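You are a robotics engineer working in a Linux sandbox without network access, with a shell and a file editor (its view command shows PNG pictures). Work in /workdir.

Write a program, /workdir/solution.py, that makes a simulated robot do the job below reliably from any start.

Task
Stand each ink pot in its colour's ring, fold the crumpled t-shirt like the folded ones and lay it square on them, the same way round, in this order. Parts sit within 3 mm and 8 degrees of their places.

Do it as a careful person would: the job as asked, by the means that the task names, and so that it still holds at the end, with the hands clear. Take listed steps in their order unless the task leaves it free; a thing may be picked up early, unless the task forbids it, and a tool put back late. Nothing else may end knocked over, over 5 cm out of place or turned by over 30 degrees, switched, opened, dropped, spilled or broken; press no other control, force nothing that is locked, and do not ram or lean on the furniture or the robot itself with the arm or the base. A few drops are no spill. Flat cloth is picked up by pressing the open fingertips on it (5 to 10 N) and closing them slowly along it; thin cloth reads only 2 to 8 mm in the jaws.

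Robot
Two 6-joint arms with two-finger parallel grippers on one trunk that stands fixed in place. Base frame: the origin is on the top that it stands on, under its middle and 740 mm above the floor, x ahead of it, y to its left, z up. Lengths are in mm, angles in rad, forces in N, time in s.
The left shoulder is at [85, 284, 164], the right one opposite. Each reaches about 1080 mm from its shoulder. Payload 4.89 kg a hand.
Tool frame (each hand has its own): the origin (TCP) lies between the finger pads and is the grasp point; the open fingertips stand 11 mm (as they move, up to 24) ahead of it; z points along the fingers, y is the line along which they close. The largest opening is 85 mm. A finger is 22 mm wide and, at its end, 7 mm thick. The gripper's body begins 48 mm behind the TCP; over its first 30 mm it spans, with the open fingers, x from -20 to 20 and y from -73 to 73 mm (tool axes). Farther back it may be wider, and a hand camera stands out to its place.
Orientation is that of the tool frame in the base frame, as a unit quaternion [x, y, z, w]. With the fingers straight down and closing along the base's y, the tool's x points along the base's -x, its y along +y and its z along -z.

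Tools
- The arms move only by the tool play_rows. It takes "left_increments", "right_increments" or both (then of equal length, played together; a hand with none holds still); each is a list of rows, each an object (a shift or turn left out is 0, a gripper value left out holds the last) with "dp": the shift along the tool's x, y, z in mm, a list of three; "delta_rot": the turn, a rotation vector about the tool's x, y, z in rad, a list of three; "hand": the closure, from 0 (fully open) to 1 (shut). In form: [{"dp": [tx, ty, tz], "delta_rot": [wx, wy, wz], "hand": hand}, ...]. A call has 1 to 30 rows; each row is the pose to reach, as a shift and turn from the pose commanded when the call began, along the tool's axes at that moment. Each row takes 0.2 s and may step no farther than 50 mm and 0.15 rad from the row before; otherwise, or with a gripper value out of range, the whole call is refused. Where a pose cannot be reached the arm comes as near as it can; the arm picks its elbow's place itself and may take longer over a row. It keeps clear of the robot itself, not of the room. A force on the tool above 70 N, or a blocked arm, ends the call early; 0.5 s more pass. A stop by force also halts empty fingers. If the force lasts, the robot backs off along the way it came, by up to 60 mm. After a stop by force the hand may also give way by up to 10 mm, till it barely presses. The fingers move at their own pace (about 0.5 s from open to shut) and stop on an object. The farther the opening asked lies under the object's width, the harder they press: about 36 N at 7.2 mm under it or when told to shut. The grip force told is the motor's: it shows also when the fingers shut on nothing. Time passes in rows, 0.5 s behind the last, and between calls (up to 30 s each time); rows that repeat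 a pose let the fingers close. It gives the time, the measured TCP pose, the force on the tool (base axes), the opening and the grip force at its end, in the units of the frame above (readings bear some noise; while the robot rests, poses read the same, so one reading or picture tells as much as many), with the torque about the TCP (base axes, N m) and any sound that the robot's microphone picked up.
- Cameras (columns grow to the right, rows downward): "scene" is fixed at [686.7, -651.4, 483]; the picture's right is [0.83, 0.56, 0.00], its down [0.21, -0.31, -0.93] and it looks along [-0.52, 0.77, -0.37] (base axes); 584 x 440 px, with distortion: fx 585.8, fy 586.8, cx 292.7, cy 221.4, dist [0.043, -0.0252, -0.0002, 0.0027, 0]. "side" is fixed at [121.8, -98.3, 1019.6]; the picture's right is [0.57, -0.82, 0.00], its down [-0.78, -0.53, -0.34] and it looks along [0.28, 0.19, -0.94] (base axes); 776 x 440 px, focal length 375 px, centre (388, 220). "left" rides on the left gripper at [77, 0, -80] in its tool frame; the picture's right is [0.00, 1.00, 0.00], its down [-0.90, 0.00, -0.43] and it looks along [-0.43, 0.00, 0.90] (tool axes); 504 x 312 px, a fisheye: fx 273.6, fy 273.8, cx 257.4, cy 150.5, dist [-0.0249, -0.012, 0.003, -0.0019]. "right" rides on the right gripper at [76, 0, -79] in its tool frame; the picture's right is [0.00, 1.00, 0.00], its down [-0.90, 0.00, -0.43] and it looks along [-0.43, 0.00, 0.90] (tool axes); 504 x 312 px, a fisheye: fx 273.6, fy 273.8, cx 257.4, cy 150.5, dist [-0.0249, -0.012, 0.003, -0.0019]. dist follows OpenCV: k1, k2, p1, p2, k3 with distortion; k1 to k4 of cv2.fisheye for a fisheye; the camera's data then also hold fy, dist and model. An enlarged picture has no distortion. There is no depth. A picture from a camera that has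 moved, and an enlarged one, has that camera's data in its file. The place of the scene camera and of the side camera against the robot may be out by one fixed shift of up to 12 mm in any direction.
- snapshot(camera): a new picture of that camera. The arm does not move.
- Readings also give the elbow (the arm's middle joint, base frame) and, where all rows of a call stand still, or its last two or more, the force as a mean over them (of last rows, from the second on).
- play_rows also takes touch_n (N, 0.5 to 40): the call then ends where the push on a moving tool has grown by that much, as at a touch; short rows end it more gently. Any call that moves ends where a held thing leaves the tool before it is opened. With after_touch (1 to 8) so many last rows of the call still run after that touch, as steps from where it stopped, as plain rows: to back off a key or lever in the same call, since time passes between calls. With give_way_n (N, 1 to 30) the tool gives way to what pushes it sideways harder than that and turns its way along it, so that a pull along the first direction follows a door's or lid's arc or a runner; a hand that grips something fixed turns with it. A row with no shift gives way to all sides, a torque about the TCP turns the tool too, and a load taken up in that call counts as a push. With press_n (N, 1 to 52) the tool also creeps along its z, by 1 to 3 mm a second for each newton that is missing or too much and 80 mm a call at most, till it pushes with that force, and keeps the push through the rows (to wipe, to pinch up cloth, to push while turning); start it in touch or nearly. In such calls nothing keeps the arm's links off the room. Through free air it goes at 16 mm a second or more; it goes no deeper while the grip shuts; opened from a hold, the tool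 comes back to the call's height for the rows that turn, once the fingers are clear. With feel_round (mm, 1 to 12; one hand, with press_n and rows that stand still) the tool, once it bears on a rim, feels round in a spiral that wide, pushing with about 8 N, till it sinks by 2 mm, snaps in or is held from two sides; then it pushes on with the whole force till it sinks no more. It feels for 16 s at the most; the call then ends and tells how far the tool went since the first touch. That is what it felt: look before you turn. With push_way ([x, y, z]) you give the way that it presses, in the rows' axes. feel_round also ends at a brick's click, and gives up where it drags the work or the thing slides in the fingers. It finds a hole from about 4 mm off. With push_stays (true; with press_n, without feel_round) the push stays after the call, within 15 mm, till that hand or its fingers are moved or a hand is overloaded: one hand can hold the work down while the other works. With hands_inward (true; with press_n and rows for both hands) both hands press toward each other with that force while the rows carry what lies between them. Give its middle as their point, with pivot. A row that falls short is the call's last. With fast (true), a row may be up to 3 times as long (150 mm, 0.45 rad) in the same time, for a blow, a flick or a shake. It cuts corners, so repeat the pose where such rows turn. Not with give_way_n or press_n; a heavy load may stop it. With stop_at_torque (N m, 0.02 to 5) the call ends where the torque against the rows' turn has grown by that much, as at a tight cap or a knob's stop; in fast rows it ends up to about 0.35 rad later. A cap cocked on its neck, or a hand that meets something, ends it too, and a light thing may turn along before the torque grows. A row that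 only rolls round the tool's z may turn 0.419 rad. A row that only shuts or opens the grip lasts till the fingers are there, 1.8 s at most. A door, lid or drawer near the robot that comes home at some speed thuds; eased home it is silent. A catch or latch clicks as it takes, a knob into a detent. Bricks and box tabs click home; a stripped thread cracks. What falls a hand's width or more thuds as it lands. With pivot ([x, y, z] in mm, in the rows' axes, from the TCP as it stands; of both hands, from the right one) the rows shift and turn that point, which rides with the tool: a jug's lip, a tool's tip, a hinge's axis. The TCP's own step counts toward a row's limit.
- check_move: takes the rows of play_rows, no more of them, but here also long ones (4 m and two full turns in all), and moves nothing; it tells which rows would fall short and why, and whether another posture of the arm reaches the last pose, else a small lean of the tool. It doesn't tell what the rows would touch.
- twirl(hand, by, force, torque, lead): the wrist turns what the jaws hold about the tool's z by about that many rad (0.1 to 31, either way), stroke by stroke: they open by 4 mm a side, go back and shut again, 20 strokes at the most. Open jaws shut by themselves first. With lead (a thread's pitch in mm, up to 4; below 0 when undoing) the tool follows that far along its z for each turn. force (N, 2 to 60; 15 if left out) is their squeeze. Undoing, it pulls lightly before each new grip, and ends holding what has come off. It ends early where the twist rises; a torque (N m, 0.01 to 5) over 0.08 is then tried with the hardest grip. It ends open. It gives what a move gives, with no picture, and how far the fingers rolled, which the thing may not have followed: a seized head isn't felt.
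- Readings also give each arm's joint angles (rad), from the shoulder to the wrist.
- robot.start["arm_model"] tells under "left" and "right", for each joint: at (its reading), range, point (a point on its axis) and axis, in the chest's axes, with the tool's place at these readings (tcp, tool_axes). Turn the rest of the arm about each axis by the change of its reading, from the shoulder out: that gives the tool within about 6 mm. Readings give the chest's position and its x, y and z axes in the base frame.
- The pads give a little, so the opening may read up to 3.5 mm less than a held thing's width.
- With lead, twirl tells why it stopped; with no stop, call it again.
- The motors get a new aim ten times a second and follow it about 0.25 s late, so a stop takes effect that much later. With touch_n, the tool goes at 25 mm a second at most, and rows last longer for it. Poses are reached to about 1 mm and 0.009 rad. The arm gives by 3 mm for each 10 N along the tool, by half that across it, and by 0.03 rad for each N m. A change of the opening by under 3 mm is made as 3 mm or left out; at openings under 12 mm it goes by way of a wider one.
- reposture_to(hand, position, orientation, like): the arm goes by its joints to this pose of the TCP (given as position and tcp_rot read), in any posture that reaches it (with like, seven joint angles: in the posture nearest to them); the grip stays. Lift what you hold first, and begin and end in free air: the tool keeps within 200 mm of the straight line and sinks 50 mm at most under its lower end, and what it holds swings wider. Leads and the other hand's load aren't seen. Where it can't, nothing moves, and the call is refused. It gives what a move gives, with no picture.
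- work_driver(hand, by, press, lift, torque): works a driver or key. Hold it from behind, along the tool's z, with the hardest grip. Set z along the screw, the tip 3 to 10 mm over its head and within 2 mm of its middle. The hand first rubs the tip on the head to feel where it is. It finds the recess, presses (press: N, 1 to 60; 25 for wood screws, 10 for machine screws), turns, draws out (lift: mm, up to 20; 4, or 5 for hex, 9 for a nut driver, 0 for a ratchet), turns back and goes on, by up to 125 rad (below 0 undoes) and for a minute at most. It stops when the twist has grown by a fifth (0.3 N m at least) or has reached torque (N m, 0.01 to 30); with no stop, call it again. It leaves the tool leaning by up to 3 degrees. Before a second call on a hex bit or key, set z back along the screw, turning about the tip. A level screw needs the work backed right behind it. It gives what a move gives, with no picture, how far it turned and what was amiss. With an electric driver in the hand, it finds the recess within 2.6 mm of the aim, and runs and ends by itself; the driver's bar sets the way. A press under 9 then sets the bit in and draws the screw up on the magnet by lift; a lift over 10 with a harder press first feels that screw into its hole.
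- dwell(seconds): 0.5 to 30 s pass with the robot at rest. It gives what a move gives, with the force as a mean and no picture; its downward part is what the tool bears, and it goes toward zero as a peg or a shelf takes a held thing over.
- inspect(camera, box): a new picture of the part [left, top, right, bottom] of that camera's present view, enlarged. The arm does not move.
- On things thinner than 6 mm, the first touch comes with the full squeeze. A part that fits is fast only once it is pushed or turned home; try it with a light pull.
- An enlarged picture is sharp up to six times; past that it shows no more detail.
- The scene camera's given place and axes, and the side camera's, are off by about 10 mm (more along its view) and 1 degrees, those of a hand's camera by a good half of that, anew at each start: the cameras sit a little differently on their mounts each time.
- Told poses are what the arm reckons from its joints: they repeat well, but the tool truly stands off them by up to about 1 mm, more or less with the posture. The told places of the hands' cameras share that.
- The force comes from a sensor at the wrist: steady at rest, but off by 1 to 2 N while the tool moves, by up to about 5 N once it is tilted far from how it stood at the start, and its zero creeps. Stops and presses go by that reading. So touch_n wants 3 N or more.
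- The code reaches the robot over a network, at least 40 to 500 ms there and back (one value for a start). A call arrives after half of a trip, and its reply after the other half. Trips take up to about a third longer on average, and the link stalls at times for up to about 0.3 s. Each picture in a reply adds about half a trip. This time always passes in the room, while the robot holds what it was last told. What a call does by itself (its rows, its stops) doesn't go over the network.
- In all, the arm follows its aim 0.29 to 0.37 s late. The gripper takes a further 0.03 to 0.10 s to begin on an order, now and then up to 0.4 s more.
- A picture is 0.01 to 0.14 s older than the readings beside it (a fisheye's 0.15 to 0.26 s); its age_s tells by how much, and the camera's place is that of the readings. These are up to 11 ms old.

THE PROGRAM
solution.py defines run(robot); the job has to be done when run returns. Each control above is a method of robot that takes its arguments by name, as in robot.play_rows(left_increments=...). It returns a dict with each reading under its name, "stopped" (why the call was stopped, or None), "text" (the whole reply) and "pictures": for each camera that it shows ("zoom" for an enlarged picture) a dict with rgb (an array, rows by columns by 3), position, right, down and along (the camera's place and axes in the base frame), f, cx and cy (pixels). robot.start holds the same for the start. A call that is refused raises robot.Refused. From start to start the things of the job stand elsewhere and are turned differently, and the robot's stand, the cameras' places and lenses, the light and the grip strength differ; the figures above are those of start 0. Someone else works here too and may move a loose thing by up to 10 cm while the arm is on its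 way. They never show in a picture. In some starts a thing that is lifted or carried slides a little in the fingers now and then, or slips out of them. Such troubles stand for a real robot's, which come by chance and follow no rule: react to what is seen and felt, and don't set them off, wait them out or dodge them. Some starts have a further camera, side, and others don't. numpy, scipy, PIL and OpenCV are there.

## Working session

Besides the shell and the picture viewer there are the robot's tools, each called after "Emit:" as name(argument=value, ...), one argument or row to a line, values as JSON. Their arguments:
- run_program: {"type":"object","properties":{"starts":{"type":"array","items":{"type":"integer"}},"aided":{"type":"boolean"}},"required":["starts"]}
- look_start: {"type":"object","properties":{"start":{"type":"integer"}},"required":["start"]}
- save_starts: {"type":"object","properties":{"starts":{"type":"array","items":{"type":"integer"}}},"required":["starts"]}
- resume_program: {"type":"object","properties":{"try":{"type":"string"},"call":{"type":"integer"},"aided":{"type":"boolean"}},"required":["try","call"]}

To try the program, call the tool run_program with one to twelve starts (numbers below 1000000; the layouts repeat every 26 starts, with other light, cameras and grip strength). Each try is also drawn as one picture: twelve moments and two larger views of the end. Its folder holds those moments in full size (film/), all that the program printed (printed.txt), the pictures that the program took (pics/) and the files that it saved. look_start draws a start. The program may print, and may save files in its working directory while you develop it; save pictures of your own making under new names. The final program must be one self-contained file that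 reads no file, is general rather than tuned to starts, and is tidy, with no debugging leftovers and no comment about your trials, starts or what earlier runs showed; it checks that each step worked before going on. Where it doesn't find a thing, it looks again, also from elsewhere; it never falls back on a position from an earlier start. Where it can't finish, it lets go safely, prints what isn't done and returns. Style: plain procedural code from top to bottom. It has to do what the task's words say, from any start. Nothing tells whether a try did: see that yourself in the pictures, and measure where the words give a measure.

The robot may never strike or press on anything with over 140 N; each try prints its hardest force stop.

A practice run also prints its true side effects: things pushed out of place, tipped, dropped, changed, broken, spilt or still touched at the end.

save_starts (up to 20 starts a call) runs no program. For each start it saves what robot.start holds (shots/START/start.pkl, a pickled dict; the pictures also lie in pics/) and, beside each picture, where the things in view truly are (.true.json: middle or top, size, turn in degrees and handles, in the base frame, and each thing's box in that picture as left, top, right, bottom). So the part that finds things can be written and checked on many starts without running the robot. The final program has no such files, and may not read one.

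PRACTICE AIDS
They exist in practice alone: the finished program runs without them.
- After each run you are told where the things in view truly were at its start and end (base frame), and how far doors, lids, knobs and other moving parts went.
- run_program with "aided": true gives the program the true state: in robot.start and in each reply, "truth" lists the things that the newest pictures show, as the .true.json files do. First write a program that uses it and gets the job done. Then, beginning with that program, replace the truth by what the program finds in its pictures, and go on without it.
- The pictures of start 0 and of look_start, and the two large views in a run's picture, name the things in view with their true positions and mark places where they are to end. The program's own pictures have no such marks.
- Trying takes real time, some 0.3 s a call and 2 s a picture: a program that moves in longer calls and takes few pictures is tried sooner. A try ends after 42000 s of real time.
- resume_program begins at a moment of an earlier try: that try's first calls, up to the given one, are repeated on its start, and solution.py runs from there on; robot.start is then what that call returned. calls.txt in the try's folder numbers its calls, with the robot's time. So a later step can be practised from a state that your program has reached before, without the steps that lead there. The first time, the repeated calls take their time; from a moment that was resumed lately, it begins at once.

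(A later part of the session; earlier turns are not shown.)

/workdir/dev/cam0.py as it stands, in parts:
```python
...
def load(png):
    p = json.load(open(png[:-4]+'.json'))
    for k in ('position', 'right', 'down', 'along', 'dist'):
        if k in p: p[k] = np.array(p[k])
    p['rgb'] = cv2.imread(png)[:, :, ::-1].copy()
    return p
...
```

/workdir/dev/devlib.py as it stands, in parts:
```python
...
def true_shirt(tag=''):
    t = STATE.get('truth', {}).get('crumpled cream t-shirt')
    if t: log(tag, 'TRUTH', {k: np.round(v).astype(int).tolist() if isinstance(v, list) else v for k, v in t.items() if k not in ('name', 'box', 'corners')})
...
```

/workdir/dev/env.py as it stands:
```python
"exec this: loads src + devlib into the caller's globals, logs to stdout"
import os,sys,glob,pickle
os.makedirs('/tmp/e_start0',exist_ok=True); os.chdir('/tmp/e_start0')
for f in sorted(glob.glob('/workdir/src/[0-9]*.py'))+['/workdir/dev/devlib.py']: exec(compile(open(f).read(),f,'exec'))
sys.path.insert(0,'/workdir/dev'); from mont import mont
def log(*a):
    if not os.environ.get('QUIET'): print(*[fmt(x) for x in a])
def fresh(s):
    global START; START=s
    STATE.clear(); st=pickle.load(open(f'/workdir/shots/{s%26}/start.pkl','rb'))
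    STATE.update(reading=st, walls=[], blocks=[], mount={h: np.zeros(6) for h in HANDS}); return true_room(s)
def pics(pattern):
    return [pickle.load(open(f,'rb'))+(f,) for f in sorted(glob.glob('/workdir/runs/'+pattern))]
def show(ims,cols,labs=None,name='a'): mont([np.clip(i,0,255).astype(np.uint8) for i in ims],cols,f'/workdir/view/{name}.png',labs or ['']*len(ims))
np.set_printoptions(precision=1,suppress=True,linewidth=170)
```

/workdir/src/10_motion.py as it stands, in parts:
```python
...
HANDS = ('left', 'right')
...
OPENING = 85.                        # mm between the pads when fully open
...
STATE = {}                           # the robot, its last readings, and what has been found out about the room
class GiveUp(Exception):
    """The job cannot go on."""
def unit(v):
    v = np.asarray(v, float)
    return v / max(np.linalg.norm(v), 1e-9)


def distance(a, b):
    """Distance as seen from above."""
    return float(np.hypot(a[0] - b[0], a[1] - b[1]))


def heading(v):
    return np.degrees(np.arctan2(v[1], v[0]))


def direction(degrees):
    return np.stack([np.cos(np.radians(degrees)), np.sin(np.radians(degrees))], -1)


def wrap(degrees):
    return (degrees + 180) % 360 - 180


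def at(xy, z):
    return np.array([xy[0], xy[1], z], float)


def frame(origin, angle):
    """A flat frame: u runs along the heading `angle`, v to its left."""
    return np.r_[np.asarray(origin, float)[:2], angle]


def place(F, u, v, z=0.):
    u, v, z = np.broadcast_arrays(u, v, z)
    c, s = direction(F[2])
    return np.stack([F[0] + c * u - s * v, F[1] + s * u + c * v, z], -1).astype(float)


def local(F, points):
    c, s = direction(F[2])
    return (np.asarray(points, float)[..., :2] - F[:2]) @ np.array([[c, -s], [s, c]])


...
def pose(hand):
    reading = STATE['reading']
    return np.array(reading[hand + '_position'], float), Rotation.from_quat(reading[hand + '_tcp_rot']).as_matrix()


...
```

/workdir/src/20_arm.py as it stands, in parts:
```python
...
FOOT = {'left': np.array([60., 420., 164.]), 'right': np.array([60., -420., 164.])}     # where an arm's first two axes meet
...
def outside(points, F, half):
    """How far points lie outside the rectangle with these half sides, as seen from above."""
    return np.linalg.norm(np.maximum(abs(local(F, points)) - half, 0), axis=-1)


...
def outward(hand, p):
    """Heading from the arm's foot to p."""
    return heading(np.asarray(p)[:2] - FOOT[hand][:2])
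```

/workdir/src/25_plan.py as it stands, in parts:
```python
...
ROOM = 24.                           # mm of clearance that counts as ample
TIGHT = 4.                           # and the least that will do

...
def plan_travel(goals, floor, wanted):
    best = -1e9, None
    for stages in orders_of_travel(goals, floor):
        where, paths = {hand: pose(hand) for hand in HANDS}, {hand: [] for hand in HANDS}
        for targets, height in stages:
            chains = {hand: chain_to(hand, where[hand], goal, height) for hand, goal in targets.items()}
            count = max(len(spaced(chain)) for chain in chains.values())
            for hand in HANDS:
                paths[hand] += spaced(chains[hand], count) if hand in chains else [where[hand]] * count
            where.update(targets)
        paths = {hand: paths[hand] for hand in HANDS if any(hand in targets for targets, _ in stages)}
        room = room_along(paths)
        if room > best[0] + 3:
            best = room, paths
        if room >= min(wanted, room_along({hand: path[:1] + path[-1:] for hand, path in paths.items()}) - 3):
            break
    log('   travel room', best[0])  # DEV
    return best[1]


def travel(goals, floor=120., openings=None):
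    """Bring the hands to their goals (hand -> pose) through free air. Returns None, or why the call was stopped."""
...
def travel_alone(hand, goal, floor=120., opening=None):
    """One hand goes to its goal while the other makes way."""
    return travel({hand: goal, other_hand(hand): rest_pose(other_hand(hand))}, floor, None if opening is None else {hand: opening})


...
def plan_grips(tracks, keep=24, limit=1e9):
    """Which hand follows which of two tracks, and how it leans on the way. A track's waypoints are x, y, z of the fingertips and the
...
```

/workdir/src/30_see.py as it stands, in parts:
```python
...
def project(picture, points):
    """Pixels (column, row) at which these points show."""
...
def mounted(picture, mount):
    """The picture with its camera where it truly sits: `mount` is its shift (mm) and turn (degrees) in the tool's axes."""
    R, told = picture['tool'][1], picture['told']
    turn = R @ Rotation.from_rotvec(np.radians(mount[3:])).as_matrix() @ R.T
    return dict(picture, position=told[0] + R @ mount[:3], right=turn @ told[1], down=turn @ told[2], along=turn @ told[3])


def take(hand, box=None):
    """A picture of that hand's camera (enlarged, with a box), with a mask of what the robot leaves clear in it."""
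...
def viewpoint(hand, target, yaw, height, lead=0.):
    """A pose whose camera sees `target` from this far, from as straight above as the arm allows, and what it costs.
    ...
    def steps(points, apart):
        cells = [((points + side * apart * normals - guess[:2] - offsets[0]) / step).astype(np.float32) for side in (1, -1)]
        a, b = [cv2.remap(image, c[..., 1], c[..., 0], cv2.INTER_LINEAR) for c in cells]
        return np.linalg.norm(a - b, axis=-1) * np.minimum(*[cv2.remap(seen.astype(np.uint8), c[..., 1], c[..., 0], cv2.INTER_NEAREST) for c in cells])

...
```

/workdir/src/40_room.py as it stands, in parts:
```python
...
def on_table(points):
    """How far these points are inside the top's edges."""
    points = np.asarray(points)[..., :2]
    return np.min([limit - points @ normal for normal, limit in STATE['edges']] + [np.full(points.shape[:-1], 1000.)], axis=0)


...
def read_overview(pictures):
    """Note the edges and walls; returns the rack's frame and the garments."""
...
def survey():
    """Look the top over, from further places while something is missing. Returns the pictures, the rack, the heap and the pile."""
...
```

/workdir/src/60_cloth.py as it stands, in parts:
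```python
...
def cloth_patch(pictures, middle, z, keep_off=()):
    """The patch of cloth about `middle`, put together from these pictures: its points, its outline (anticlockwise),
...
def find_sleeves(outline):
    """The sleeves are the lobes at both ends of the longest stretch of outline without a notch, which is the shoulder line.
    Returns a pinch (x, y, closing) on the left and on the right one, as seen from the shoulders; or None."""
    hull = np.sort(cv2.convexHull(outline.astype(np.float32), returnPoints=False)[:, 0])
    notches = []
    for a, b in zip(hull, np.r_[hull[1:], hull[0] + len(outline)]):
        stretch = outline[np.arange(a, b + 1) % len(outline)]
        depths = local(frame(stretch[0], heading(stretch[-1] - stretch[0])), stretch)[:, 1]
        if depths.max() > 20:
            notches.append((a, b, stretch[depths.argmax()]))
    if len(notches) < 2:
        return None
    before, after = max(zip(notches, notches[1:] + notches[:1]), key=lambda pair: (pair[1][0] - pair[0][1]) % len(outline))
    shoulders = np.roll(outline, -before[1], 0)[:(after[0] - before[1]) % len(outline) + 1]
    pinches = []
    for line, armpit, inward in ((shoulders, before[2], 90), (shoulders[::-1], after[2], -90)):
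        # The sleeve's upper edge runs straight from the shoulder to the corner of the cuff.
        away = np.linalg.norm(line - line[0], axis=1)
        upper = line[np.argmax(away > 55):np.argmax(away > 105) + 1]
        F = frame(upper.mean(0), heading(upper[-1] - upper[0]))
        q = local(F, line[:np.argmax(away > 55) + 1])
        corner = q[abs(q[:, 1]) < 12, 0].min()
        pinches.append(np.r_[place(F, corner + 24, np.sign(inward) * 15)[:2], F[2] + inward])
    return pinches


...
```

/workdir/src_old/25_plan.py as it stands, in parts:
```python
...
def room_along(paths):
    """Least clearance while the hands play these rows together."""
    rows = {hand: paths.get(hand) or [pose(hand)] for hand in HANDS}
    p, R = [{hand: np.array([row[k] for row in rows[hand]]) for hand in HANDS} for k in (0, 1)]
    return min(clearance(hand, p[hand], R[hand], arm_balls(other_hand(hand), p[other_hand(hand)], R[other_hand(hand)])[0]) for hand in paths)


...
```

View /workdir/view/a.png

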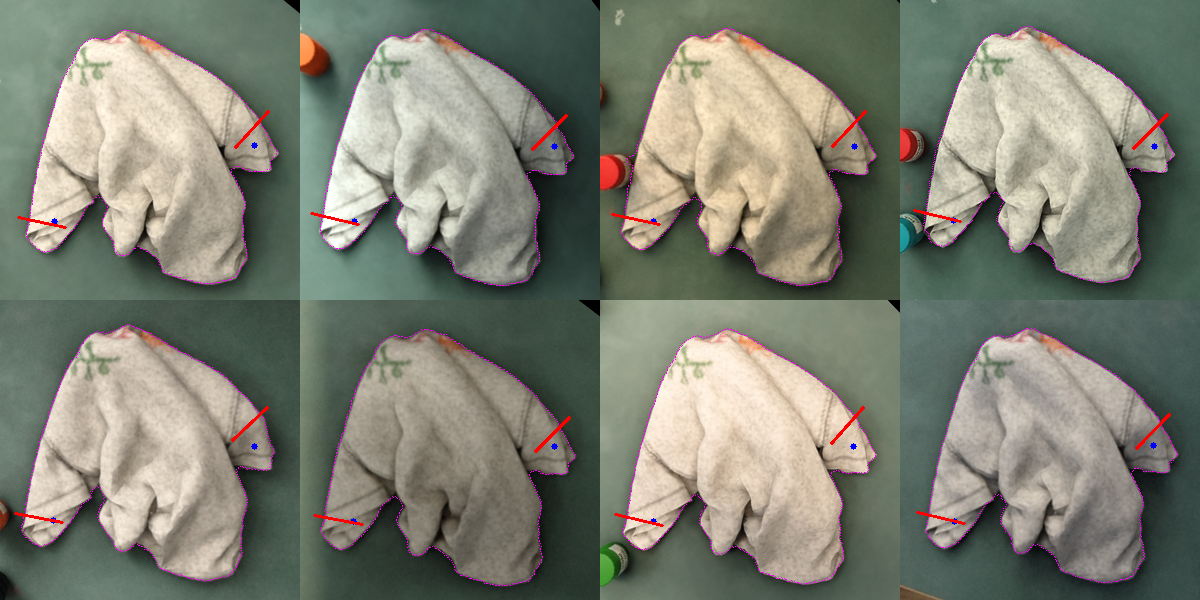

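```bash
cd /workdir; python3 - <<'E'
s=open('src/60_cloth.py').read()
a=s.index("        # The sleeve's upper edge runs"); b=s.index("    return pinches")
s=s[:a]+'''        # The pinch goes across the sleeve's upper edge, a little short of the corner of the cuff.
        near = line[:np.argmax(np.linalg.norm(line - line[0], axis=1) > 90) + 1]
        corner = np.argmax(near @ direction(heading(near[-1] - near[len(near) // 2]) + 1.45 * -inward))
        upper = line[corner:][np.linalg.norm(line[corner:] - line[corner], axis=1) < 42]
        across = heading(upper[-1] - upper[0]) + inward
        pinches.append(np.r_[upper.mean(0) + 15 * direction(across), across])
'''+s[b:]
s=s.replace("for line, armpit, inward in ((shoulders, before[2], 90), (shoulders[::-1], after[2], -90)):","for line, inward in ((shoulders, 90), (shoulders[::-1], -90)):")
s=s.replace("notches.append((a, b, stretch[depths.argmax()]))","notches.append((a, b))")
s=s.replace("+ 1.45 * -inward","- 1.45 * inward")
s+='''

def look_at_cloth(middle, axis, radius, z=4., keep_off=None):
    """Look down on the cloth within `radius` of a place, from further sides while part of its outline is hidden. Returns its patch."""
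    height, lead = max(2.15 * radius, 380), 8
    views = [(*viewpoint(hand, middle, axis + turn, height, lead), hand) for hand in HANDS for turn in (0, 90, 180, 270)]
    views = [(cost + 12 * (hand != 'left') + abs(wrap(heading(-view[1][:, 0]) - outward(hand, middle))) / 15, view, hand) for cost, view, hand in views]
    pictures, patch = [], None
    for cost, view, hand in sorted(views, key=lambda option: option[0])[:3]:
        if cost > 130 or patch is not None and patch['plain'] > 0.97:
            break
        travel_alone(hand, view, opening=OPENING)
        lens = STATE['robot'].start['pictures'][hand]
        column, row, half = lens['cx'], lens['cy'] - lens['f'] * np.radians(lead), 1.1 * lens['f'] * np.arctan(radius / height)
        box = np.clip([column - half, row - half, column + half, row + half], 0, lens['rgb'].shape[1::-1] * 2)
        pictures.append(take(hand, None if pictures else [int(edge) for edge in box]))
        patch = cloth_patch(pictures, middle, z, [block[:2] for block in STATE['blocks']] if keep_off is None else keep_off)
        log('look', hand, cost, patch and (patch['area'] / 100, 100 * patch['plain'])); true_shirt(); dev_outline(pictures[0], patch, z)  # DEV
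    if patch is None:
        raise GiveUp('the cloth is not to be seen')
    return patch


def extent(q, axis, at_, band=3.):
    """The least and greatest coordinate along `axis` of the points whose other coordinate is near `at_`."""
    off = abs(q[:, 1 - axis] - at_)
    near = q[off <= max(band, off.min()), axis]
    return np.array([near.min(), near.max()])


def edge_at(q, axis, end, stations):
    """Where the low (0) or high (1) edge along `axis` lies, over these stations of the other coordinate."""
    return float(np.median([extent(q, axis, station)[end] for station in stations]))


def hem_corners(patch, F):
    """The left and the right corner of the hem, which lies toward low u."""
    q = local(F, patch['outline'])
    corners = [q[np.argmax(side * q[:, 1] - 1.2 * q[:, 0])] for side in (1, -1)]
    q = local(F, patch['points'])
    # A corner may be rounded or tucked in: go by the edges that meet in it.
    return [place(F, edge_at(q, 0, 0, v - side * np.arange(8, 26, 4)), edge_at(q, 1, side > 0, u + np.arange(8, 26, 4)))[:2]
            for side, (u, v) in zip((1, -1), corners)]


def flat_frame(patch, F):
    """The frame of a shirt that lies spread out or with its sides folded in, roughly as F: u toward the collar, the origin between
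    the two tips of the collar."""
    for _ in range(2):
        q = local(F, patch['points'])
        hem = edge_at(q, 0, 0, np.arange(-60, 61, 20))
        stations = hem + np.arange(40, 221, 20)
        tips = [half[half[:, 0] > half[:, 0].max() - 5].mean(0) + [2, 0] for half in (q[q[:, 1] > 10], q[q[:, 1] < -10]) if len(half)]
        collar = np.mean(tips, 0)
        slope, offset = np.polyfit(np.r_[stations, collar[0]], [extent(q, 1, u).mean() for u in stations] + [collar[1]], 1,
                                   w=[1] * len(stations) + [2 * (80 < np.ptp(np.array(tips)[:, 1]) < 150) + 0.1])
        F = frame(place(F, collar[0], offset + slope * collar[0]), F[2] + np.degrees(np.arctan(slope)))
    log('frame', F, 'hem', hem, 'tips', tips)  # DEV
    return F
'''
open('src/60_cloth.py','w').write(s)

s=open('src/25_plan.py').read()
s=s.replace("""    log('   travel room', best[0])  # DEV
    return best[1]
""","""    log('   travel room', best[0])  # DEV
    if best[0] < min(TIGHT, room_along({hand: [pose(hand)] for hand in goals}) - 5):
        raise GiveUp('the arms have no room to get where they have to')
    return best[1]
""").replace("TIGHT = 4.                           # and the least that will do","TIGHT = -8.                          # and the least that will do: the balls are larger than the arm")
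open('src/25_plan.py','w').write(s)
open('dev/devlib.py','a').write('''def dev_outline(p, patch, z):
    if patch is None: return
    im = p['rgb'][:, :, ::-1].copy(); im[p['clear'] == 0] //= 2
    for x, y in project(p, np.c_[patch['outline'], np.full(len(patch['outline']), z)])[::2]: cv2.circle(im, (int(round(x)), int(round(y))), 0, (255, 0, 255))
    cv2.imwrite(f"my/{STATE['nkeep']:03d}_{STATE.get('tag')}_o.jpg", im)
''')
E
cat > src/70_tracks.py <<'E'


# ---------------------------------------------------------------- the fingertips' tracks, and where there is room for them

LENGTH, BODY, HEM, SLEEVE = 430., 157., 137., 203.    # the shirt's length and half width, and half the spans at which it is held
HOLD = 60.                           # a folded shirt is held this far to each side of its middle
# Waypoints (u, z). The shirt is swung so that its hem lands first; it is laid more slowly once it hangs from the hem.
SWING = [(110, 376), (0, 366), (-115, 346), (-115, 276), (-65, 191), (-5, 116), (55, 56), (100, 21), (120, 12)]
SWUNG_HEM = -140.
LAY = [(70, 455), (255, 440), (265, 425), (185, 385), (-5, 195), (-195, 14)]


def abreast(F, waypoints, half, closing):
    """Waypoints (u, z) for two hands side by side, their fingers closing at this angle to u."""
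    return [[np.r_[place(F, u, side * half, z), F[2] + closing] for side in (1, -1)] for u, z in waypoints]


def weave(pairs):
    """Two tracks through pairs of waypoints, with further ones where the pair goes far or turns much."""
    pairs = np.array(pairs, float)
    middles, halves = pairs[:, :, :3].mean(1), (pairs[:, 0, :3] - pairs[:, 1, :3]) / 2
    turns = np.unwrap(np.degrees(np.arctan2(halves[:, 1], halves[:, 0])), period=360)
    twists = np.unwrap(pairs[:, :, 3] - turns[:, None], period=180, axis=0)
    states = np.c_[middles, np.hypot(halves[:, 0], halves[:, 1]), halves[:, 2], turns, twists]
    filled = [states[0]]
    for a, b in zip(states, states[1:]):
        count = int(np.ceil(max(np.linalg.norm(b[:3] - a[:3]) / 150, abs(b[5] - a[5]) / 25, 0.1)))
        filled += [a + (b - a) * (n + 1) / count for n in range(count)]
    return [[np.r_[s[:3] + side * at(s[3] * direction(s[5]), s[4]), s[5] + s[6 + k]] for s in filled] for k, side in enumerate((1, -1))]


def frame_between(left, right):
    return frame((np.asarray(left)[:2] + right[:2]) / 2, heading(np.asarray(left)[:2] - right[:2]) - 90)


def sleeve_tracks(pinches, F):
    """Lift by the sleeves, spread them, and swing the shirt down onto F."""
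    start = frame_between(*pinches)
    pairs = [[np.r_[x, y, z, closing] for x, y, closing in pinches] for z in (0.5, 45)]
    return weave(pairs + abreast(start, [(20, 150)], 160, 90) + abreast(start, [(0, 360)], SLEEVE - 25, 90) + abreast(F, SWING, SLEEVE, 90))


def hem_tracks(corners, F):
    """Lift by the corners of the hem till the shirt hangs free, and lay it flat on F."""
    start = frame_between(*corners)
    half = distance(*corners) / 2 - 15
    return weave(abreast(start, [(14, 0.5)], half, 0) + abreast(start, [(20, 60)], (half + HEM) / 2, 0)
                 + abreast(start, [(20, 200), (40, 330), (80, 450)], HEM, 0) + abreast(F, LAY, HEM, 0))


def side_tracks(F, side, holds, line):
    """Fold one side over at `line` from the middle. holds: (u, distance of the edge from the middle) for each hand."""
    crease = line + 14                                          # the closing fingers draw the shirt this much toward them
    tracks = []
    for u, edge in holds:
        reach = edge - 14 - crease
        arch = [(1, 0.5), (0.6, 0.5 * reach + 8), (0, 0.8 * reach + 10), (-0.6, 0.5 * reach + 14), (-0.95, 14)]
        tracks.append([np.r_[place(F, u, side * (crease + share * reach), z), F[2] + 90] for share, z in arch])
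    return tracks


def half_tracks(F, hem, crease):
    """Fold the hem up onto the shoulders."""
    reach = crease - hem - 29
    arch = [(1, 3), (0.7, 0.45 * reach + 10), (0, 0.85 * reach + 10), (-0.7, 0.45 * reach + 25), (-0.95, 24)]
    return weave(abreast(F, [(crease - share * reach, z) for share, z in arch], HOLD, 0))


def packet_tracks(F, pile, half, top):
    """Lift the folded shirt by its fold, at the origin of F, and lay it on the pile so that its underside comes on top."""
    hang = 2 * half[0] - 20
    lift = [(20, 6), (20, 60), (40, 170), (70, top + hang + 35)]
    lay = [(half[0] + 15, top + hang + 35), (half[0] + 12, top + hang + 2), (half[0] - 25, top + hang - 25), (20 - half[0], top + 20)]
    return weave(abreast(F, lift, HOLD, 0) + abreast(frame(pile, pile[2] + 180), [(-u, z) for u, z in lay], HOLD, 0))


def free_frames(lies, sweeps):
    """Frames all over the top at which the rectangle `lies` (u from, u to, half width) is on it and nothing stands in `sweeps`."""
    obstacles = [at(centre, radius) for centre, radius in ((FOOT['left'], 85), (FOOT['right'], 85), ((0, 0), 70), ((-80, 0), 50))]
    for F, half, _ in STATE['blocks']:
        obstacles += list(place(F, *np.meshgrid(*[np.linspace(-h, h, 6) for h in half]), 10.).reshape(-1, 3))
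    obstacles = np.array(obstacles)
    grid = place(BASE, *np.meshgrid(np.arange(100, 800, 25), np.arange(-400, 601, 25))).reshape(-1, 3)[:, :2]
    frames = []
    for angle in range(-180, 180, 15):
        corners = place(frame((0, 0), angle), np.array(lies[:2])[:, None], np.array([-1, 1]) * lies[2]).reshape(-1, 3)[:, :2]
        swept = frame(np.mean(sweeps[:2]) * direction(angle), angle)
        gaps = outside(obstacles[:, :2] - grid[:, None], swept, [(sweeps[1] - sweeps[0]) / 2, sweeps[2]]) - obstacles[:, 2]
        frames += [frame(xy, angle) for xy in grid[(on_table(grid[:, None] + corners).min(1) > 12) & (gaps.min(1) > 0)]]
    return frames


def strain(tracks):
    """A rough measure of how ill two tracks suit the arms."""
    tracks = np.array(tracks)[:, ::2, :2]
    costs = []
    for hands in (HANDS, HANDS[::-1]):
        spans = np.linalg.norm(tracks - [[FOOT[hand][:2]] for hand in hands], axis=2)
        apart = (tracks[0] - tracks[1]) @ unit(FOOT[hands[0]][:2] - FOOT[hands[1]][:2])
        costs.append(np.mean(np.maximum(spans - 700, 0) ** 2 + 3 * np.maximum(370 - spans, 0) ** 2) + np.mean(np.maximum(60 - apart, 0) ** 2))
    return min(costs) + 3 * np.mean(np.maximum(260 - np.linalg.norm(tracks, axis=2), 0) ** 2)


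def best_frame(frames, steps, tries):
    """The frame at which the arms can best follow all the tracks that steps(frame) gives."""
    best, tried = (1e9, None), []
    for F in sorted(frames, key=lambda F: sum(strain(tracks) for tracks in steps(F))):
        if len(tried) < tries and all(distance(F, other) + 2.5 * abs(wrap(F[2] - other[2])) > 55 for other in tried):
            tried.append(F)
            costs = []
            for tracks in steps(F):
                costs.append(plan_grips(tracks, 8, best[0] - sum(costs))[0] if sum(costs) < best[0] else 0)
            log('   frame', F, costs)  # DEV
            if sum(costs) < best[0] - 1e-6:
                best = sum(costs), F
    log('BEST', best, 'of', len(frames))  # DEV
    if best[1] is None:
        raise GiveUp('there is no place where both arms can work the t-shirt and bring it to the pile')
    return best[1]


def choose_places(pinches, pile, half, top):
    """Where to swing the shirt down, and where to lay it flat for folding."""
    def hem_of(F, u):
        return [place(F, u, side * (HEM + 15))[:2] for side in (1, -1)]

    def folding(F):
        holds = [(20 - LENGTH / 2, BODY - 5), (LENGTH / 2 - 105, BODY + 35)]
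        return ([packet_tracks(frame(place(F, 0, 0), F[2]), pile, half, top), hem_tracks(hem_of(F, SWUNG_HEM), F), half_tracks(F, -LENGTH / 2, 0)]
                + [side_tracks(F, side, holds, half[1]) for side in (1, -1)])

    flat = best_frame(free_frames((-LENGTH / 2, LENGTH / 2, BODY + 35), (-LENGTH / 2 - 25, LENGTH / 2 + 75, BODY + 65)), folding, 14)
    frames = [F for F in free_frames((SWUNG_HEM - 20, 140, SLEEVE), (SWUNG_HEM - 50, 160, SLEEVE + 15)) if abs(wrap(F[2] - flat[2])) < 100]
    return best_frame(frames, lambda F: [sleeve_tracks(pinches, F), hem_tracks(hem_of(F, SWUNG_HEM), flat)], 14), flat
E
python3 /tmp/d.py | grep -v pile | head -9
cat > /tmp/e.py <<'E'
exec(open('/workdir/dev/env.py').read())
_log=log
def log(*a):
    if a[0] not in('   round','rack','patches','pile') or os.environ.get('R'): _log(*a)
import time
for s in eval(os.environ.get('S','(0,3,22,9,1,2)')):
    T=fresh(s); m,racks=pickle.load(open(f'/workdir/runs/029_start{s}/mount.pkl','rb')); rack=STATE['rack']=racks['right']; STATE['walls']=STATE['walls'][:1]
    read_overview([p for p,r,t,f in pics(f'029_start{s}/my/*survey.pkl')][:3])
    p,r,t,f=pics(f'029_start{s}/my/*heap.pkl')[0]; c=np.array(t['crumpled cream t-shirt']['centre'][:2])
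    pin=find_sleeves(cloth_patch([mounted(p,m['left'])],c,8)['outline'])
    pile,half=frame(place(T,362,615),T[2]+181),np.array([110.,91])
    STATE['blocks']=[(rack,RACK_HALF,56.),(pile,half,45.)]
    t0=time.time(); print('----',s)
    try: F1,F2=choose_places(pin,pile,half,42.); print(local(T,F1),wrap(F1[2]-T[2]),local(T,F2),wrap(F2[2]-T[2]))
    except GiveUp as e: print(e)
    print('time',time.time()-t0)
E
S="(0,)" python3 /tmp/e.py
```

```text
0 1.0 419.2875
    [297. 319.] -60
    [375.  110.3] 82
3 1.0 422.19
    [301.2 316.3] -60
    [376.2 103.6] 85
22 1.0 424.8675
    [303.2 319.3] -62
    [377.3 105.3] 86
---- 0
   frame [325.0, 100.0, 0.0] [57.5, 56.7, 51.6, 45.3, 3.2]
   frame [300.0, 125.0, 15.0] [62.4, 69.9, 54.6, 27.3, 0]
   frame [275.0, 150.0, 30.0] [69.0, 93.5, 51.7, 0, 0]
BEST [214.2, [325.0, 100.0, 0.0]] of 5
   frame [325.0, 200.0, -75.0] [30.3, 120.9]
   frame [300.0, 225.0, -60.0] [57.7, 93.6]
   frame [325.0, 125.0, -75.0] [23.1, 27.6]
   frame [400.0, 100.0, 0.0] [27.0, 23.7]
   frame [300.0, 150.0, -60.0] [24.9, 25.7]
   frame [375.0, 125.0, -15.0] [27.4, 23.3]
   frame [350.0, 175.0, -90.0] [25.7, 23.6]
   frame [275.0, 175.0, -75.0] [49.3, 0]
   frame [350.0, 100.0, -90.0] [23.3, 16.6]
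   frame [375.0, 200.0, -15.0] [22.7, 17.2]
   frame [300.0, 75.0, -75.0] [31.3, 8.7]
   frame [400.0, 175.0, 0.0] [23.9, 16.0]
   frame [325.0, 50.0, -90.0] [34.2, 5.7]
   frame [375.0, 125.0, 15.0] [36.6, 3.3]
BEST [40.0, [350.0, 100.0, -90.0]] of 177
[350. 100.] -90.0 [325. 100.] 0.0
time 5.123225212097168
```

```bash
cd /workdir; python3 - <<'E'
s=open('src/70_tracks.py').read()
s=s.replace("costs.append(plan_grips(tracks, 8, best[0] - sum(costs))[0] if sum(costs) < best[0] else 0)",
"costs.append(3 * len(tracks[0]) + plan_grips(tracks, 8, best[0] - sum(costs))[0] if sum(costs) < best[0] else 0)")
s=s.replace("if sum(costs) < best[0] - 1e-6:","if sum(costs) < best[0]:")
s=s.replace("np.arange(100, 800, 25), np.arange(-400, 601, 25)","np.arange(100, 800, 15), np.arange(-400, 601, 15)").replace("range(-180, 180, 15)","range(-180, 180, 10)")
open('src/70_tracks.py','w').write(s)
E
python3 /tmp/e.py
```

```text
---- 0
   frame [370.0, 110.0, 90.0] [136.5, 50.6, 36.8, 31.1, 15.0]
   frame [370.0, 170.0, 90.0] [141.8, 52.8, 46.7, 43.7, 0]
   frame [340.0, 95.0, 0.0] [93.4, 83.9, 66.6, 41.2, 0]
   frame [370.0, 170.0, -90.0] [92.3, 48.9, 88.8, 15.0, 40.1]
   frame [370.0, 230.0, -90.0] [155.3, 59.0, 64.3, 0, 0]
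   frame [310.0, 110.0, 10.0] [96.6, 109.2, 66.6, 0, 0]
   frame [295.0, 140.0, 20.0] [98.6, 121.5, 64.9, 0, 0]
   frame [325.0, 140.0, 80.0] [139.5, 52.9, 41.9, 50.7, 0]
   frame [280.0, 170.0, 30.0] [101.6, 134.2, 49.2, 0, 0]
BEST [270.1, [370.0, 110.0, 90.0]] of 34
   frame [355.0, 65.0, 90.0] [113.8, 57.7]
   frame [415.0, 95.0, 0.0] [74.2, 120.7]
   frame [355.0, 125.0, 90.0] [141.7, 50.7]
   frame [415.0, 155.0, 0.0] [68.9, 120.6]
   frame [415.0, 215.0, 0.0] [67.0, 127.6]
   frame [355.0, 95.0, 0.0] [87.2, 133.7]
   frame [415.0, 290.0, 0.0] [62.6, 145.3]
   frame [385.0, 125.0, 10.0] [77.1, 127.1]
   frame [325.0, 80.0, 100.0] [179.7, 0]
   frame [325.0, 95.0, 80.0] [144.3, 55.7]
   frame [295.0, 65.0, 90.0] [164.0, 52.5]
   frame [355.0, 185.0, 90.0] [169.4, 44.1]
   frame [400.0, 290.0, -180.0] [231.5, 0]
   frame [400.0, 95.0, -180.0] [231.5, 0]
BEST [171.5, [355.0, 65.0, 90.0]] of 840
[355.  65.] 90.0 [370. 110.] 90.0
time 9.312680006027222
---- 3
   frame [310.0, 35.0, 90.0] [239.9, 60.5, 32.7, 39.1, 15.0]
   frame [310.0, 20.0, -90.0] [90.4, 71.2, 41.5, 15.0, 48.5]
   frame [310.0, -25.0, 90.0] [145.3, 71.5, 44.2, 20.6, 0]
   frame [310.0, 80.0, -90.0] [80.7, 75.2, 60.2, 15.0, 50.5]
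   frame [280.0, 95.0, -80.0] [81.1, 101.3, 99.2, 0, 0]
BEST [266.6, [310.0, 20.0, -90.0]] of 25
   frame [370.0, 5.0, 0.0] [70.1, 121.6]
   frame [370.0, -55.0, 0.0] [75.8, 126.2]
   frame [370.0, 65.0, 0.0] [71.0, 119.2]
   frame [325.0, 5.0, -10.0] [88.5, 126.7]
   frame [310.0, -25.0, 0.0] [91.5, 141.5]
   frame [310.0, 35.0, 0.0] [89.7, 136.1]
   frame [370.0, 125.0, 0.0] [77.3, 123.9]
   frame [325.0, 65.0, -10.0] [87.5, 129.8]
   frame [295.0, 140.0, -90.0] [95.5, 123.0]
   frame [295.0, -10.0, -20.0] [93.4, 122.5]
   frame [280.0, 110.0, -80.0] [89.9, 127.5]
   frame [295.0, 80.0, -90.0] [97.4, 92.8]
   frame [295.0, 20.0, -90.0] [105.4, 76.3]
   frame [280.0, -40.0, -10.0] [110.4, 122.4]
BEST [181.8, [295.0, 20.0, -90.0]] of 412
[345. 170.] -90.0 [360. 170.] -90.0
time 8.069008588790894
---- 22
BEST [1000000000.0, None] of 0
there is no place where both arms can work the t-shirt and bring it to the pile
time 0.4511566162109375
---- 9
   frame [430.0, 140.0, 40.0] [300.4, 228.7, 297.0, 45.3, 15.0]
   frame [445.0, 155.0, -130.0] [308.9, 113.6, 45.9, 15.0, 32.1]
   frame [400.0, 125.0, 50.0] [320.6, 236.9, 0, 0, 0]
   frame [445.0, 170.0, 50.0] [308.8, 174.0, 47.7, 0, 0]
   frame [415.0, 155.0, 130.0] [560.5, 0, 0, 0, 0]
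   frame [430.0, 185.0, -140.0] [335.8, 172.9, 21.8, 0, 0]
   frame [415.0, 170.0, 30.0] [311.7, 215.6, 0, 0, 0]
   frame [430.0, 200.0, 40.0] [325.7, 171.0, 33.8, 0, 0]
   frame [445.0, 200.0, -120.0] [337.1, 77.9, 115.6, 0, 0]
   frame [460.0, 200.0, 130.0] [560.5, 0, 0, 0, 0]
   frame [490.0, 200.0, -130.0] [341.0, 91.7, 97.8, 0, 0]
   frame [400.0, 200.0, -130.0] [320.1, 108.5, 63.8, 15.0, 23.1]
   frame [385.0, 170.0, 120.0] [560.5, 0, 0, 0, 0]
   frame [370.0, 170.0, 40.0] [340.8, 216.8, 0, 0, 0]
BEST [515.5, [445.0, 155.0, -130.0]] of 955
   frame [415.0, 155.0, -80.0] [56.8, 114.1]
   frame [460.0, 200.0, -80.0] [56.4, 111.2]
   frame [430.0, 110.0, -60.0] [55.0, 118.1]
   frame [445.0, 170.0, -70.0] [49.5, 113.1]
   frame [385.0, 170.0, -90.0] [59.2, 112.0]
   frame [430.0, 215.0, -90.0] [60.1, 113.1]
   frame [475.0, 155.0, -60.0] [47.7, 113.1]
   frame [415.0, 80.0, -50.0] [61.4, 125.9]
   frame [415.0, 185.0, -100.0] [66.1, 111.7]
   frame [385.0, 155.0, -60.0] [60.8, 128.1]
   frame [460.0, 125.0, -50.0] [50.4, 124.4]
   frame [355.0, 185.0, -80.0] [208.8, 0]
   frame [400.0, 230.0, -80.0] [79.9, 126.4]
   frame [445.0, 230.0, -70.0] [56.4, 114.7]
BEST [160.8, [475.0, 155.0, -60.0]] of 3124
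[376.3 194.8] -15.0 [355.1 173.6] -85.0
time 17.528563499450684
---- 1
   frame [460.0, 200.0, 50.0] [1000000036.0, 0, 0, 0, 0]
   frame [445.0, 230.0, 40.0] [1000000036.0, 0, 0, 0, 0]
   frame [445.0, 215.0, 130.0] [1000000045.0, 0, 0, 0, 0]
   frame [505.0, 230.0, -130.0] [1000000036.0, 0, 0, 0, 0]
   frame [505.0, 245.0, 40.0] [1000000036.0, 0, 0, 0, 0]
   frame [415.0, 245.0, 50.0] [1000000036.0, 0, 0, 0, 0]
   frame [475.0, 260.0, 50.0] [1000000036.0, 0, 0, 0, 0]
   frame [460.0, 275.0, -130.0] [1000000036.0, 0, 0, 0, 0]
   frame [475.0, 230.0, 140.0] [1000000048.0, 0, 0, 0, 0]
   frame [490.0, 260.0, -140.0] [1000000036.0, 0, 0, 0, 0]
   frame [445.0, 200.0, -40.0] [1000000036.0, 0, 0, 0, 0]
   frame [490.0, 260.0, 130.0] [1000000045.0, 0, 0, 0, 0]
   frame [460.0, 260.0, 30.0] [1000000033.0, 0, 0, 0, 0]
   frame [490.0, 245.0, -40.0] [1000000036.0, 0, 0, 0, 0]
BEST [1000000000.0, None] of 1730
there is no place where both arms can work the t-shirt and bring it to the pile
time 6.702545404434204
---- 2
   frame [460.0, 575.0, 10.0] [1000000036.0, 0, 0, 0, 0]
   frame [385.0, 590.0, 40.0] [1000000036.0, 0, 0, 0, 0]
   frame [430.0, 590.0, 30.0] [1000000036.0, 0, 0, 0, 0]
   frame [670.0, 455.0, -40.0] [1000000036.0, 0, 0, 0, 0]
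   frame [505.0, 575.0, 0.0] [1000000036.0, 0, 0, 0, 0]
   frame [460.0, 575.0, -170.0] [1000000042.0, 0, 0, 0, 0]
   frame [715.0, 440.0, 50.0] [1000000036.0, 0, 0, 0, 0]
   frame [625.0, 515.0, 50.0] [1000000036.0, 0, 0, 0, 0]
   frame [625.0, 500.0, -40.0] [1000000036.0, 0, 0, 0, 0]
   frame [490.0, 590.0, 90.0] [1000000042.0, 0, 0, 0, 0]
   frame [685.0, 485.0, 40.0] [1000000036.0, 0, 0, 0, 0]
   frame [565.0, 545.0, -40.0] [1000000036.0, 0, 0, 0, 0]
   frame [535.0, 590.0, 10.0] [1000000036.0, 0, 0, 0, 0]
   frame [580.0, 560.0, 50.0] [1000000036.0, 0, 0, 0, 0]
BEST [1000000000.0, None] of 1664
there is no place where both arms can work the t-shirt and bring it to the pile
time 6.1283464431762695
```

```bash
cd /workdir; python3 - <<'E'
s=open('src/70_tracks.py').read()
a=s.index("def free_frames"); b=s.index("def strain")
s=s[:a]+'''def free_frames(lies, sweeps):
    """Frames all over the top at which the points `lies` (u, half width) are on it, and nothing stands in the rectangles `sweeps`
    (u from, u to, half width)."""
    obstacles = [at(centre, radius) for centre, radius in ((FOOT['left'], 80), (FOOT['right'], 80), ((0, 0), 60), ((-80, 0), 45))]
    for F, half, _ in STATE['blocks']:
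        obstacles += list(place(F, *np.meshgrid(*[np.linspace(-h, h, 6) for h in half]), 10.).reshape(-1, 3))
    obstacles = np.array(obstacles)
    grid = place(BASE, *np.meshgrid(np.arange(100, 800, 15), np.arange(-400, 601, 15))).reshape(-1, 3)[:, :2]
    frames = []
    for angle in range(-180, 180, 10):
        corners = np.array([place(frame((0, 0), angle), u, side * half)[:2] for u, half in lies for side in (1, -1)])
        free = grid[on_table(grid[:, None] + corners).min(1) > 10]
        for low, high, half in sweeps:
            swept = frame((low + high) / 2 * direction(angle), angle)
            free = free[(outside(obstacles[:, :2] - free[:, None], swept, [(high - low) / 2, half]) > obstacles[:, 2]).all(1)]
        frames += [frame(xy, angle) for xy in free]
    return frames


'''+s[b:]
a=s.index("    flat = best_frame(");
s=s[:a]+'''    end = LENGTH / 2
    frames = free_frames([(-end, BODY + 10), (end - 90, SLEEVE), (end, 70)], [(-end - 25, end + 70, BODY + 25), (30, end + 40, SLEEVE + 20)])
    flat = best_frame(frames, folding, 16)
    frames = free_frames([(SWUNG_HEM - 20, BODY + 10), (140, SLEEVE)], [(SWUNG_HEM - 50, 160, BODY + 25), (30, 160, SLEEVE + 20)])
    frames = [F for F in frames if abs(wrap(F[2] - flat[2])) < 100]
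    return best_frame(frames, lambda F: [sleeve_tracks(pinches, F), hem_tracks(hem_of(F, SWUNG_HEM), flat)], 16), flat
'''
open('src/70_tracks.py','w').write(s)
E
S="(0,3,22)" python3 /tmp/e.py | awk '/BEST|---|^\[|time|there/ || NR<200' | cut -c1-100 | grep -v "^   frame.*\] \[[0-9.]*, [0-9.]*\]$"
```

```text
---- 0
   frame [355.0, 110.0, 90.0] [143.3, 48.3, 37.9, 43.5, 15.0]
   frame [340.0, 110.0, 20.0] [96.1, 90.0, 39.7, 38.7, 15.0]
   frame [340.0, 155.0, 30.0] [98.7, 93.5, 43.0, 59.1, 0]
   frame [340.0, 95.0, 0.0] [93.4, 83.9, 66.6, 45.7, 0]
   frame [340.0, 170.0, 10.0] [94.5, 108.2, 76.7, 15.0, 0]
   frame [355.0, 155.0, -90.0] [93.5, 56.8, 129.7, 0, 0]
   frame [310.0, 80.0, 10.0] [96.2, 92.8, 58.6, 38.8, 0]
   frame [325.0, 155.0, -170.0] [324.4, 0, 0, 0, 0]
   frame [295.0, 185.0, -150.0] [259.2, 62.2, 0, 0, 0]
   frame [340.0, 215.0, 20.0] [93.2, 122.0, 79.2, 0, 0]
   frame [355.0, 215.0, -90.0] [131.0, 58.1, 97.0, 0, 0]
   frame [340.0, 140.0, 80.0] [115.8, 52.9, 39.3, 60.8, 15.0]
   frame [340.0, 140.0, -10.0] [93.2, 95.4, 105.8, 0, 0]
   frame [340.0, 185.0, -100.0] [142.4, 60.4, 48.9, 15.0, 27.7]
   frame [340.0, 245.0, -100.0] [141.2, 64.7, 53.9, 15.0, 19.6]
   frame [325.0, 170.0, 50.0] [100.8, 101.7, 63.4, 28.5, 0]
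BEST [279.4, [340.0, 110.0, 20.0]] of 243
BEST [139.7, [415.0, 155.0, 0.0]] of 1255
[415. 155.] 0.0 [340. 110.] 20.0
time 12.672677755355835
---- 3
   frame [310.0, 50.0, 100.0] [157.7, 60.6, 32.2, 30.0, 15.0]
   frame [310.0, 5.0, -90.0] [89.7, 64.6, 37.4, 15.0, 40.2]
   frame [310.0, 5.0, 90.0] [147.1, 59.9, 34.6, 20.2, 0]
   frame [310.0, 50.0, -100.0] [91.3, 80.1, 39.7, 15.0, 35.8]
   frame [280.0, 35.0, -70.0] [85.0, 73.8, 33.4, 17.9, 51.8]
   frame [280.0, 5.0, 70.0] [134.6, 106.4, 20.9, 0, 0]
   frame [265.0, 50.0, 90.0] [282.8, 0, 0, 0, 0]
   frame [310.0, 95.0, -90.0] [80.9, 89.2, 75.9, 15.0, 0]
   frame [280.0, 80.0, -80.0] [80.8, 86.0, 95.0, 0, 0]
   frame [250.0, -10.0, 80.0] [166.6, 104.1, 0, 0, 0]
   frame [265.0, 65.0, -60.0] [85.6, 76.9, 99.3, 0, 0]
BEST [246.8, [310.0, 5.0, -90.0]] of 96
BEST [167.0, [310.0, 20.0, -90.0]] of 713
[360. 170.] -90.0 [360. 155.] -90.0
time 10.44614291191101
---- 22
   frame [235.0, 200.0, 30.0] [210.1, 291.8, 127.7, 88.6, 22.2]
BEST [740.4, [235.0, 200.0, 30.0]] of 1
BEST [223.5, [325.0, 110.0, 0.0]] of 224
[425. 110.] 0.0 [335. 200.] 30.0
time 4.851651191711426
```

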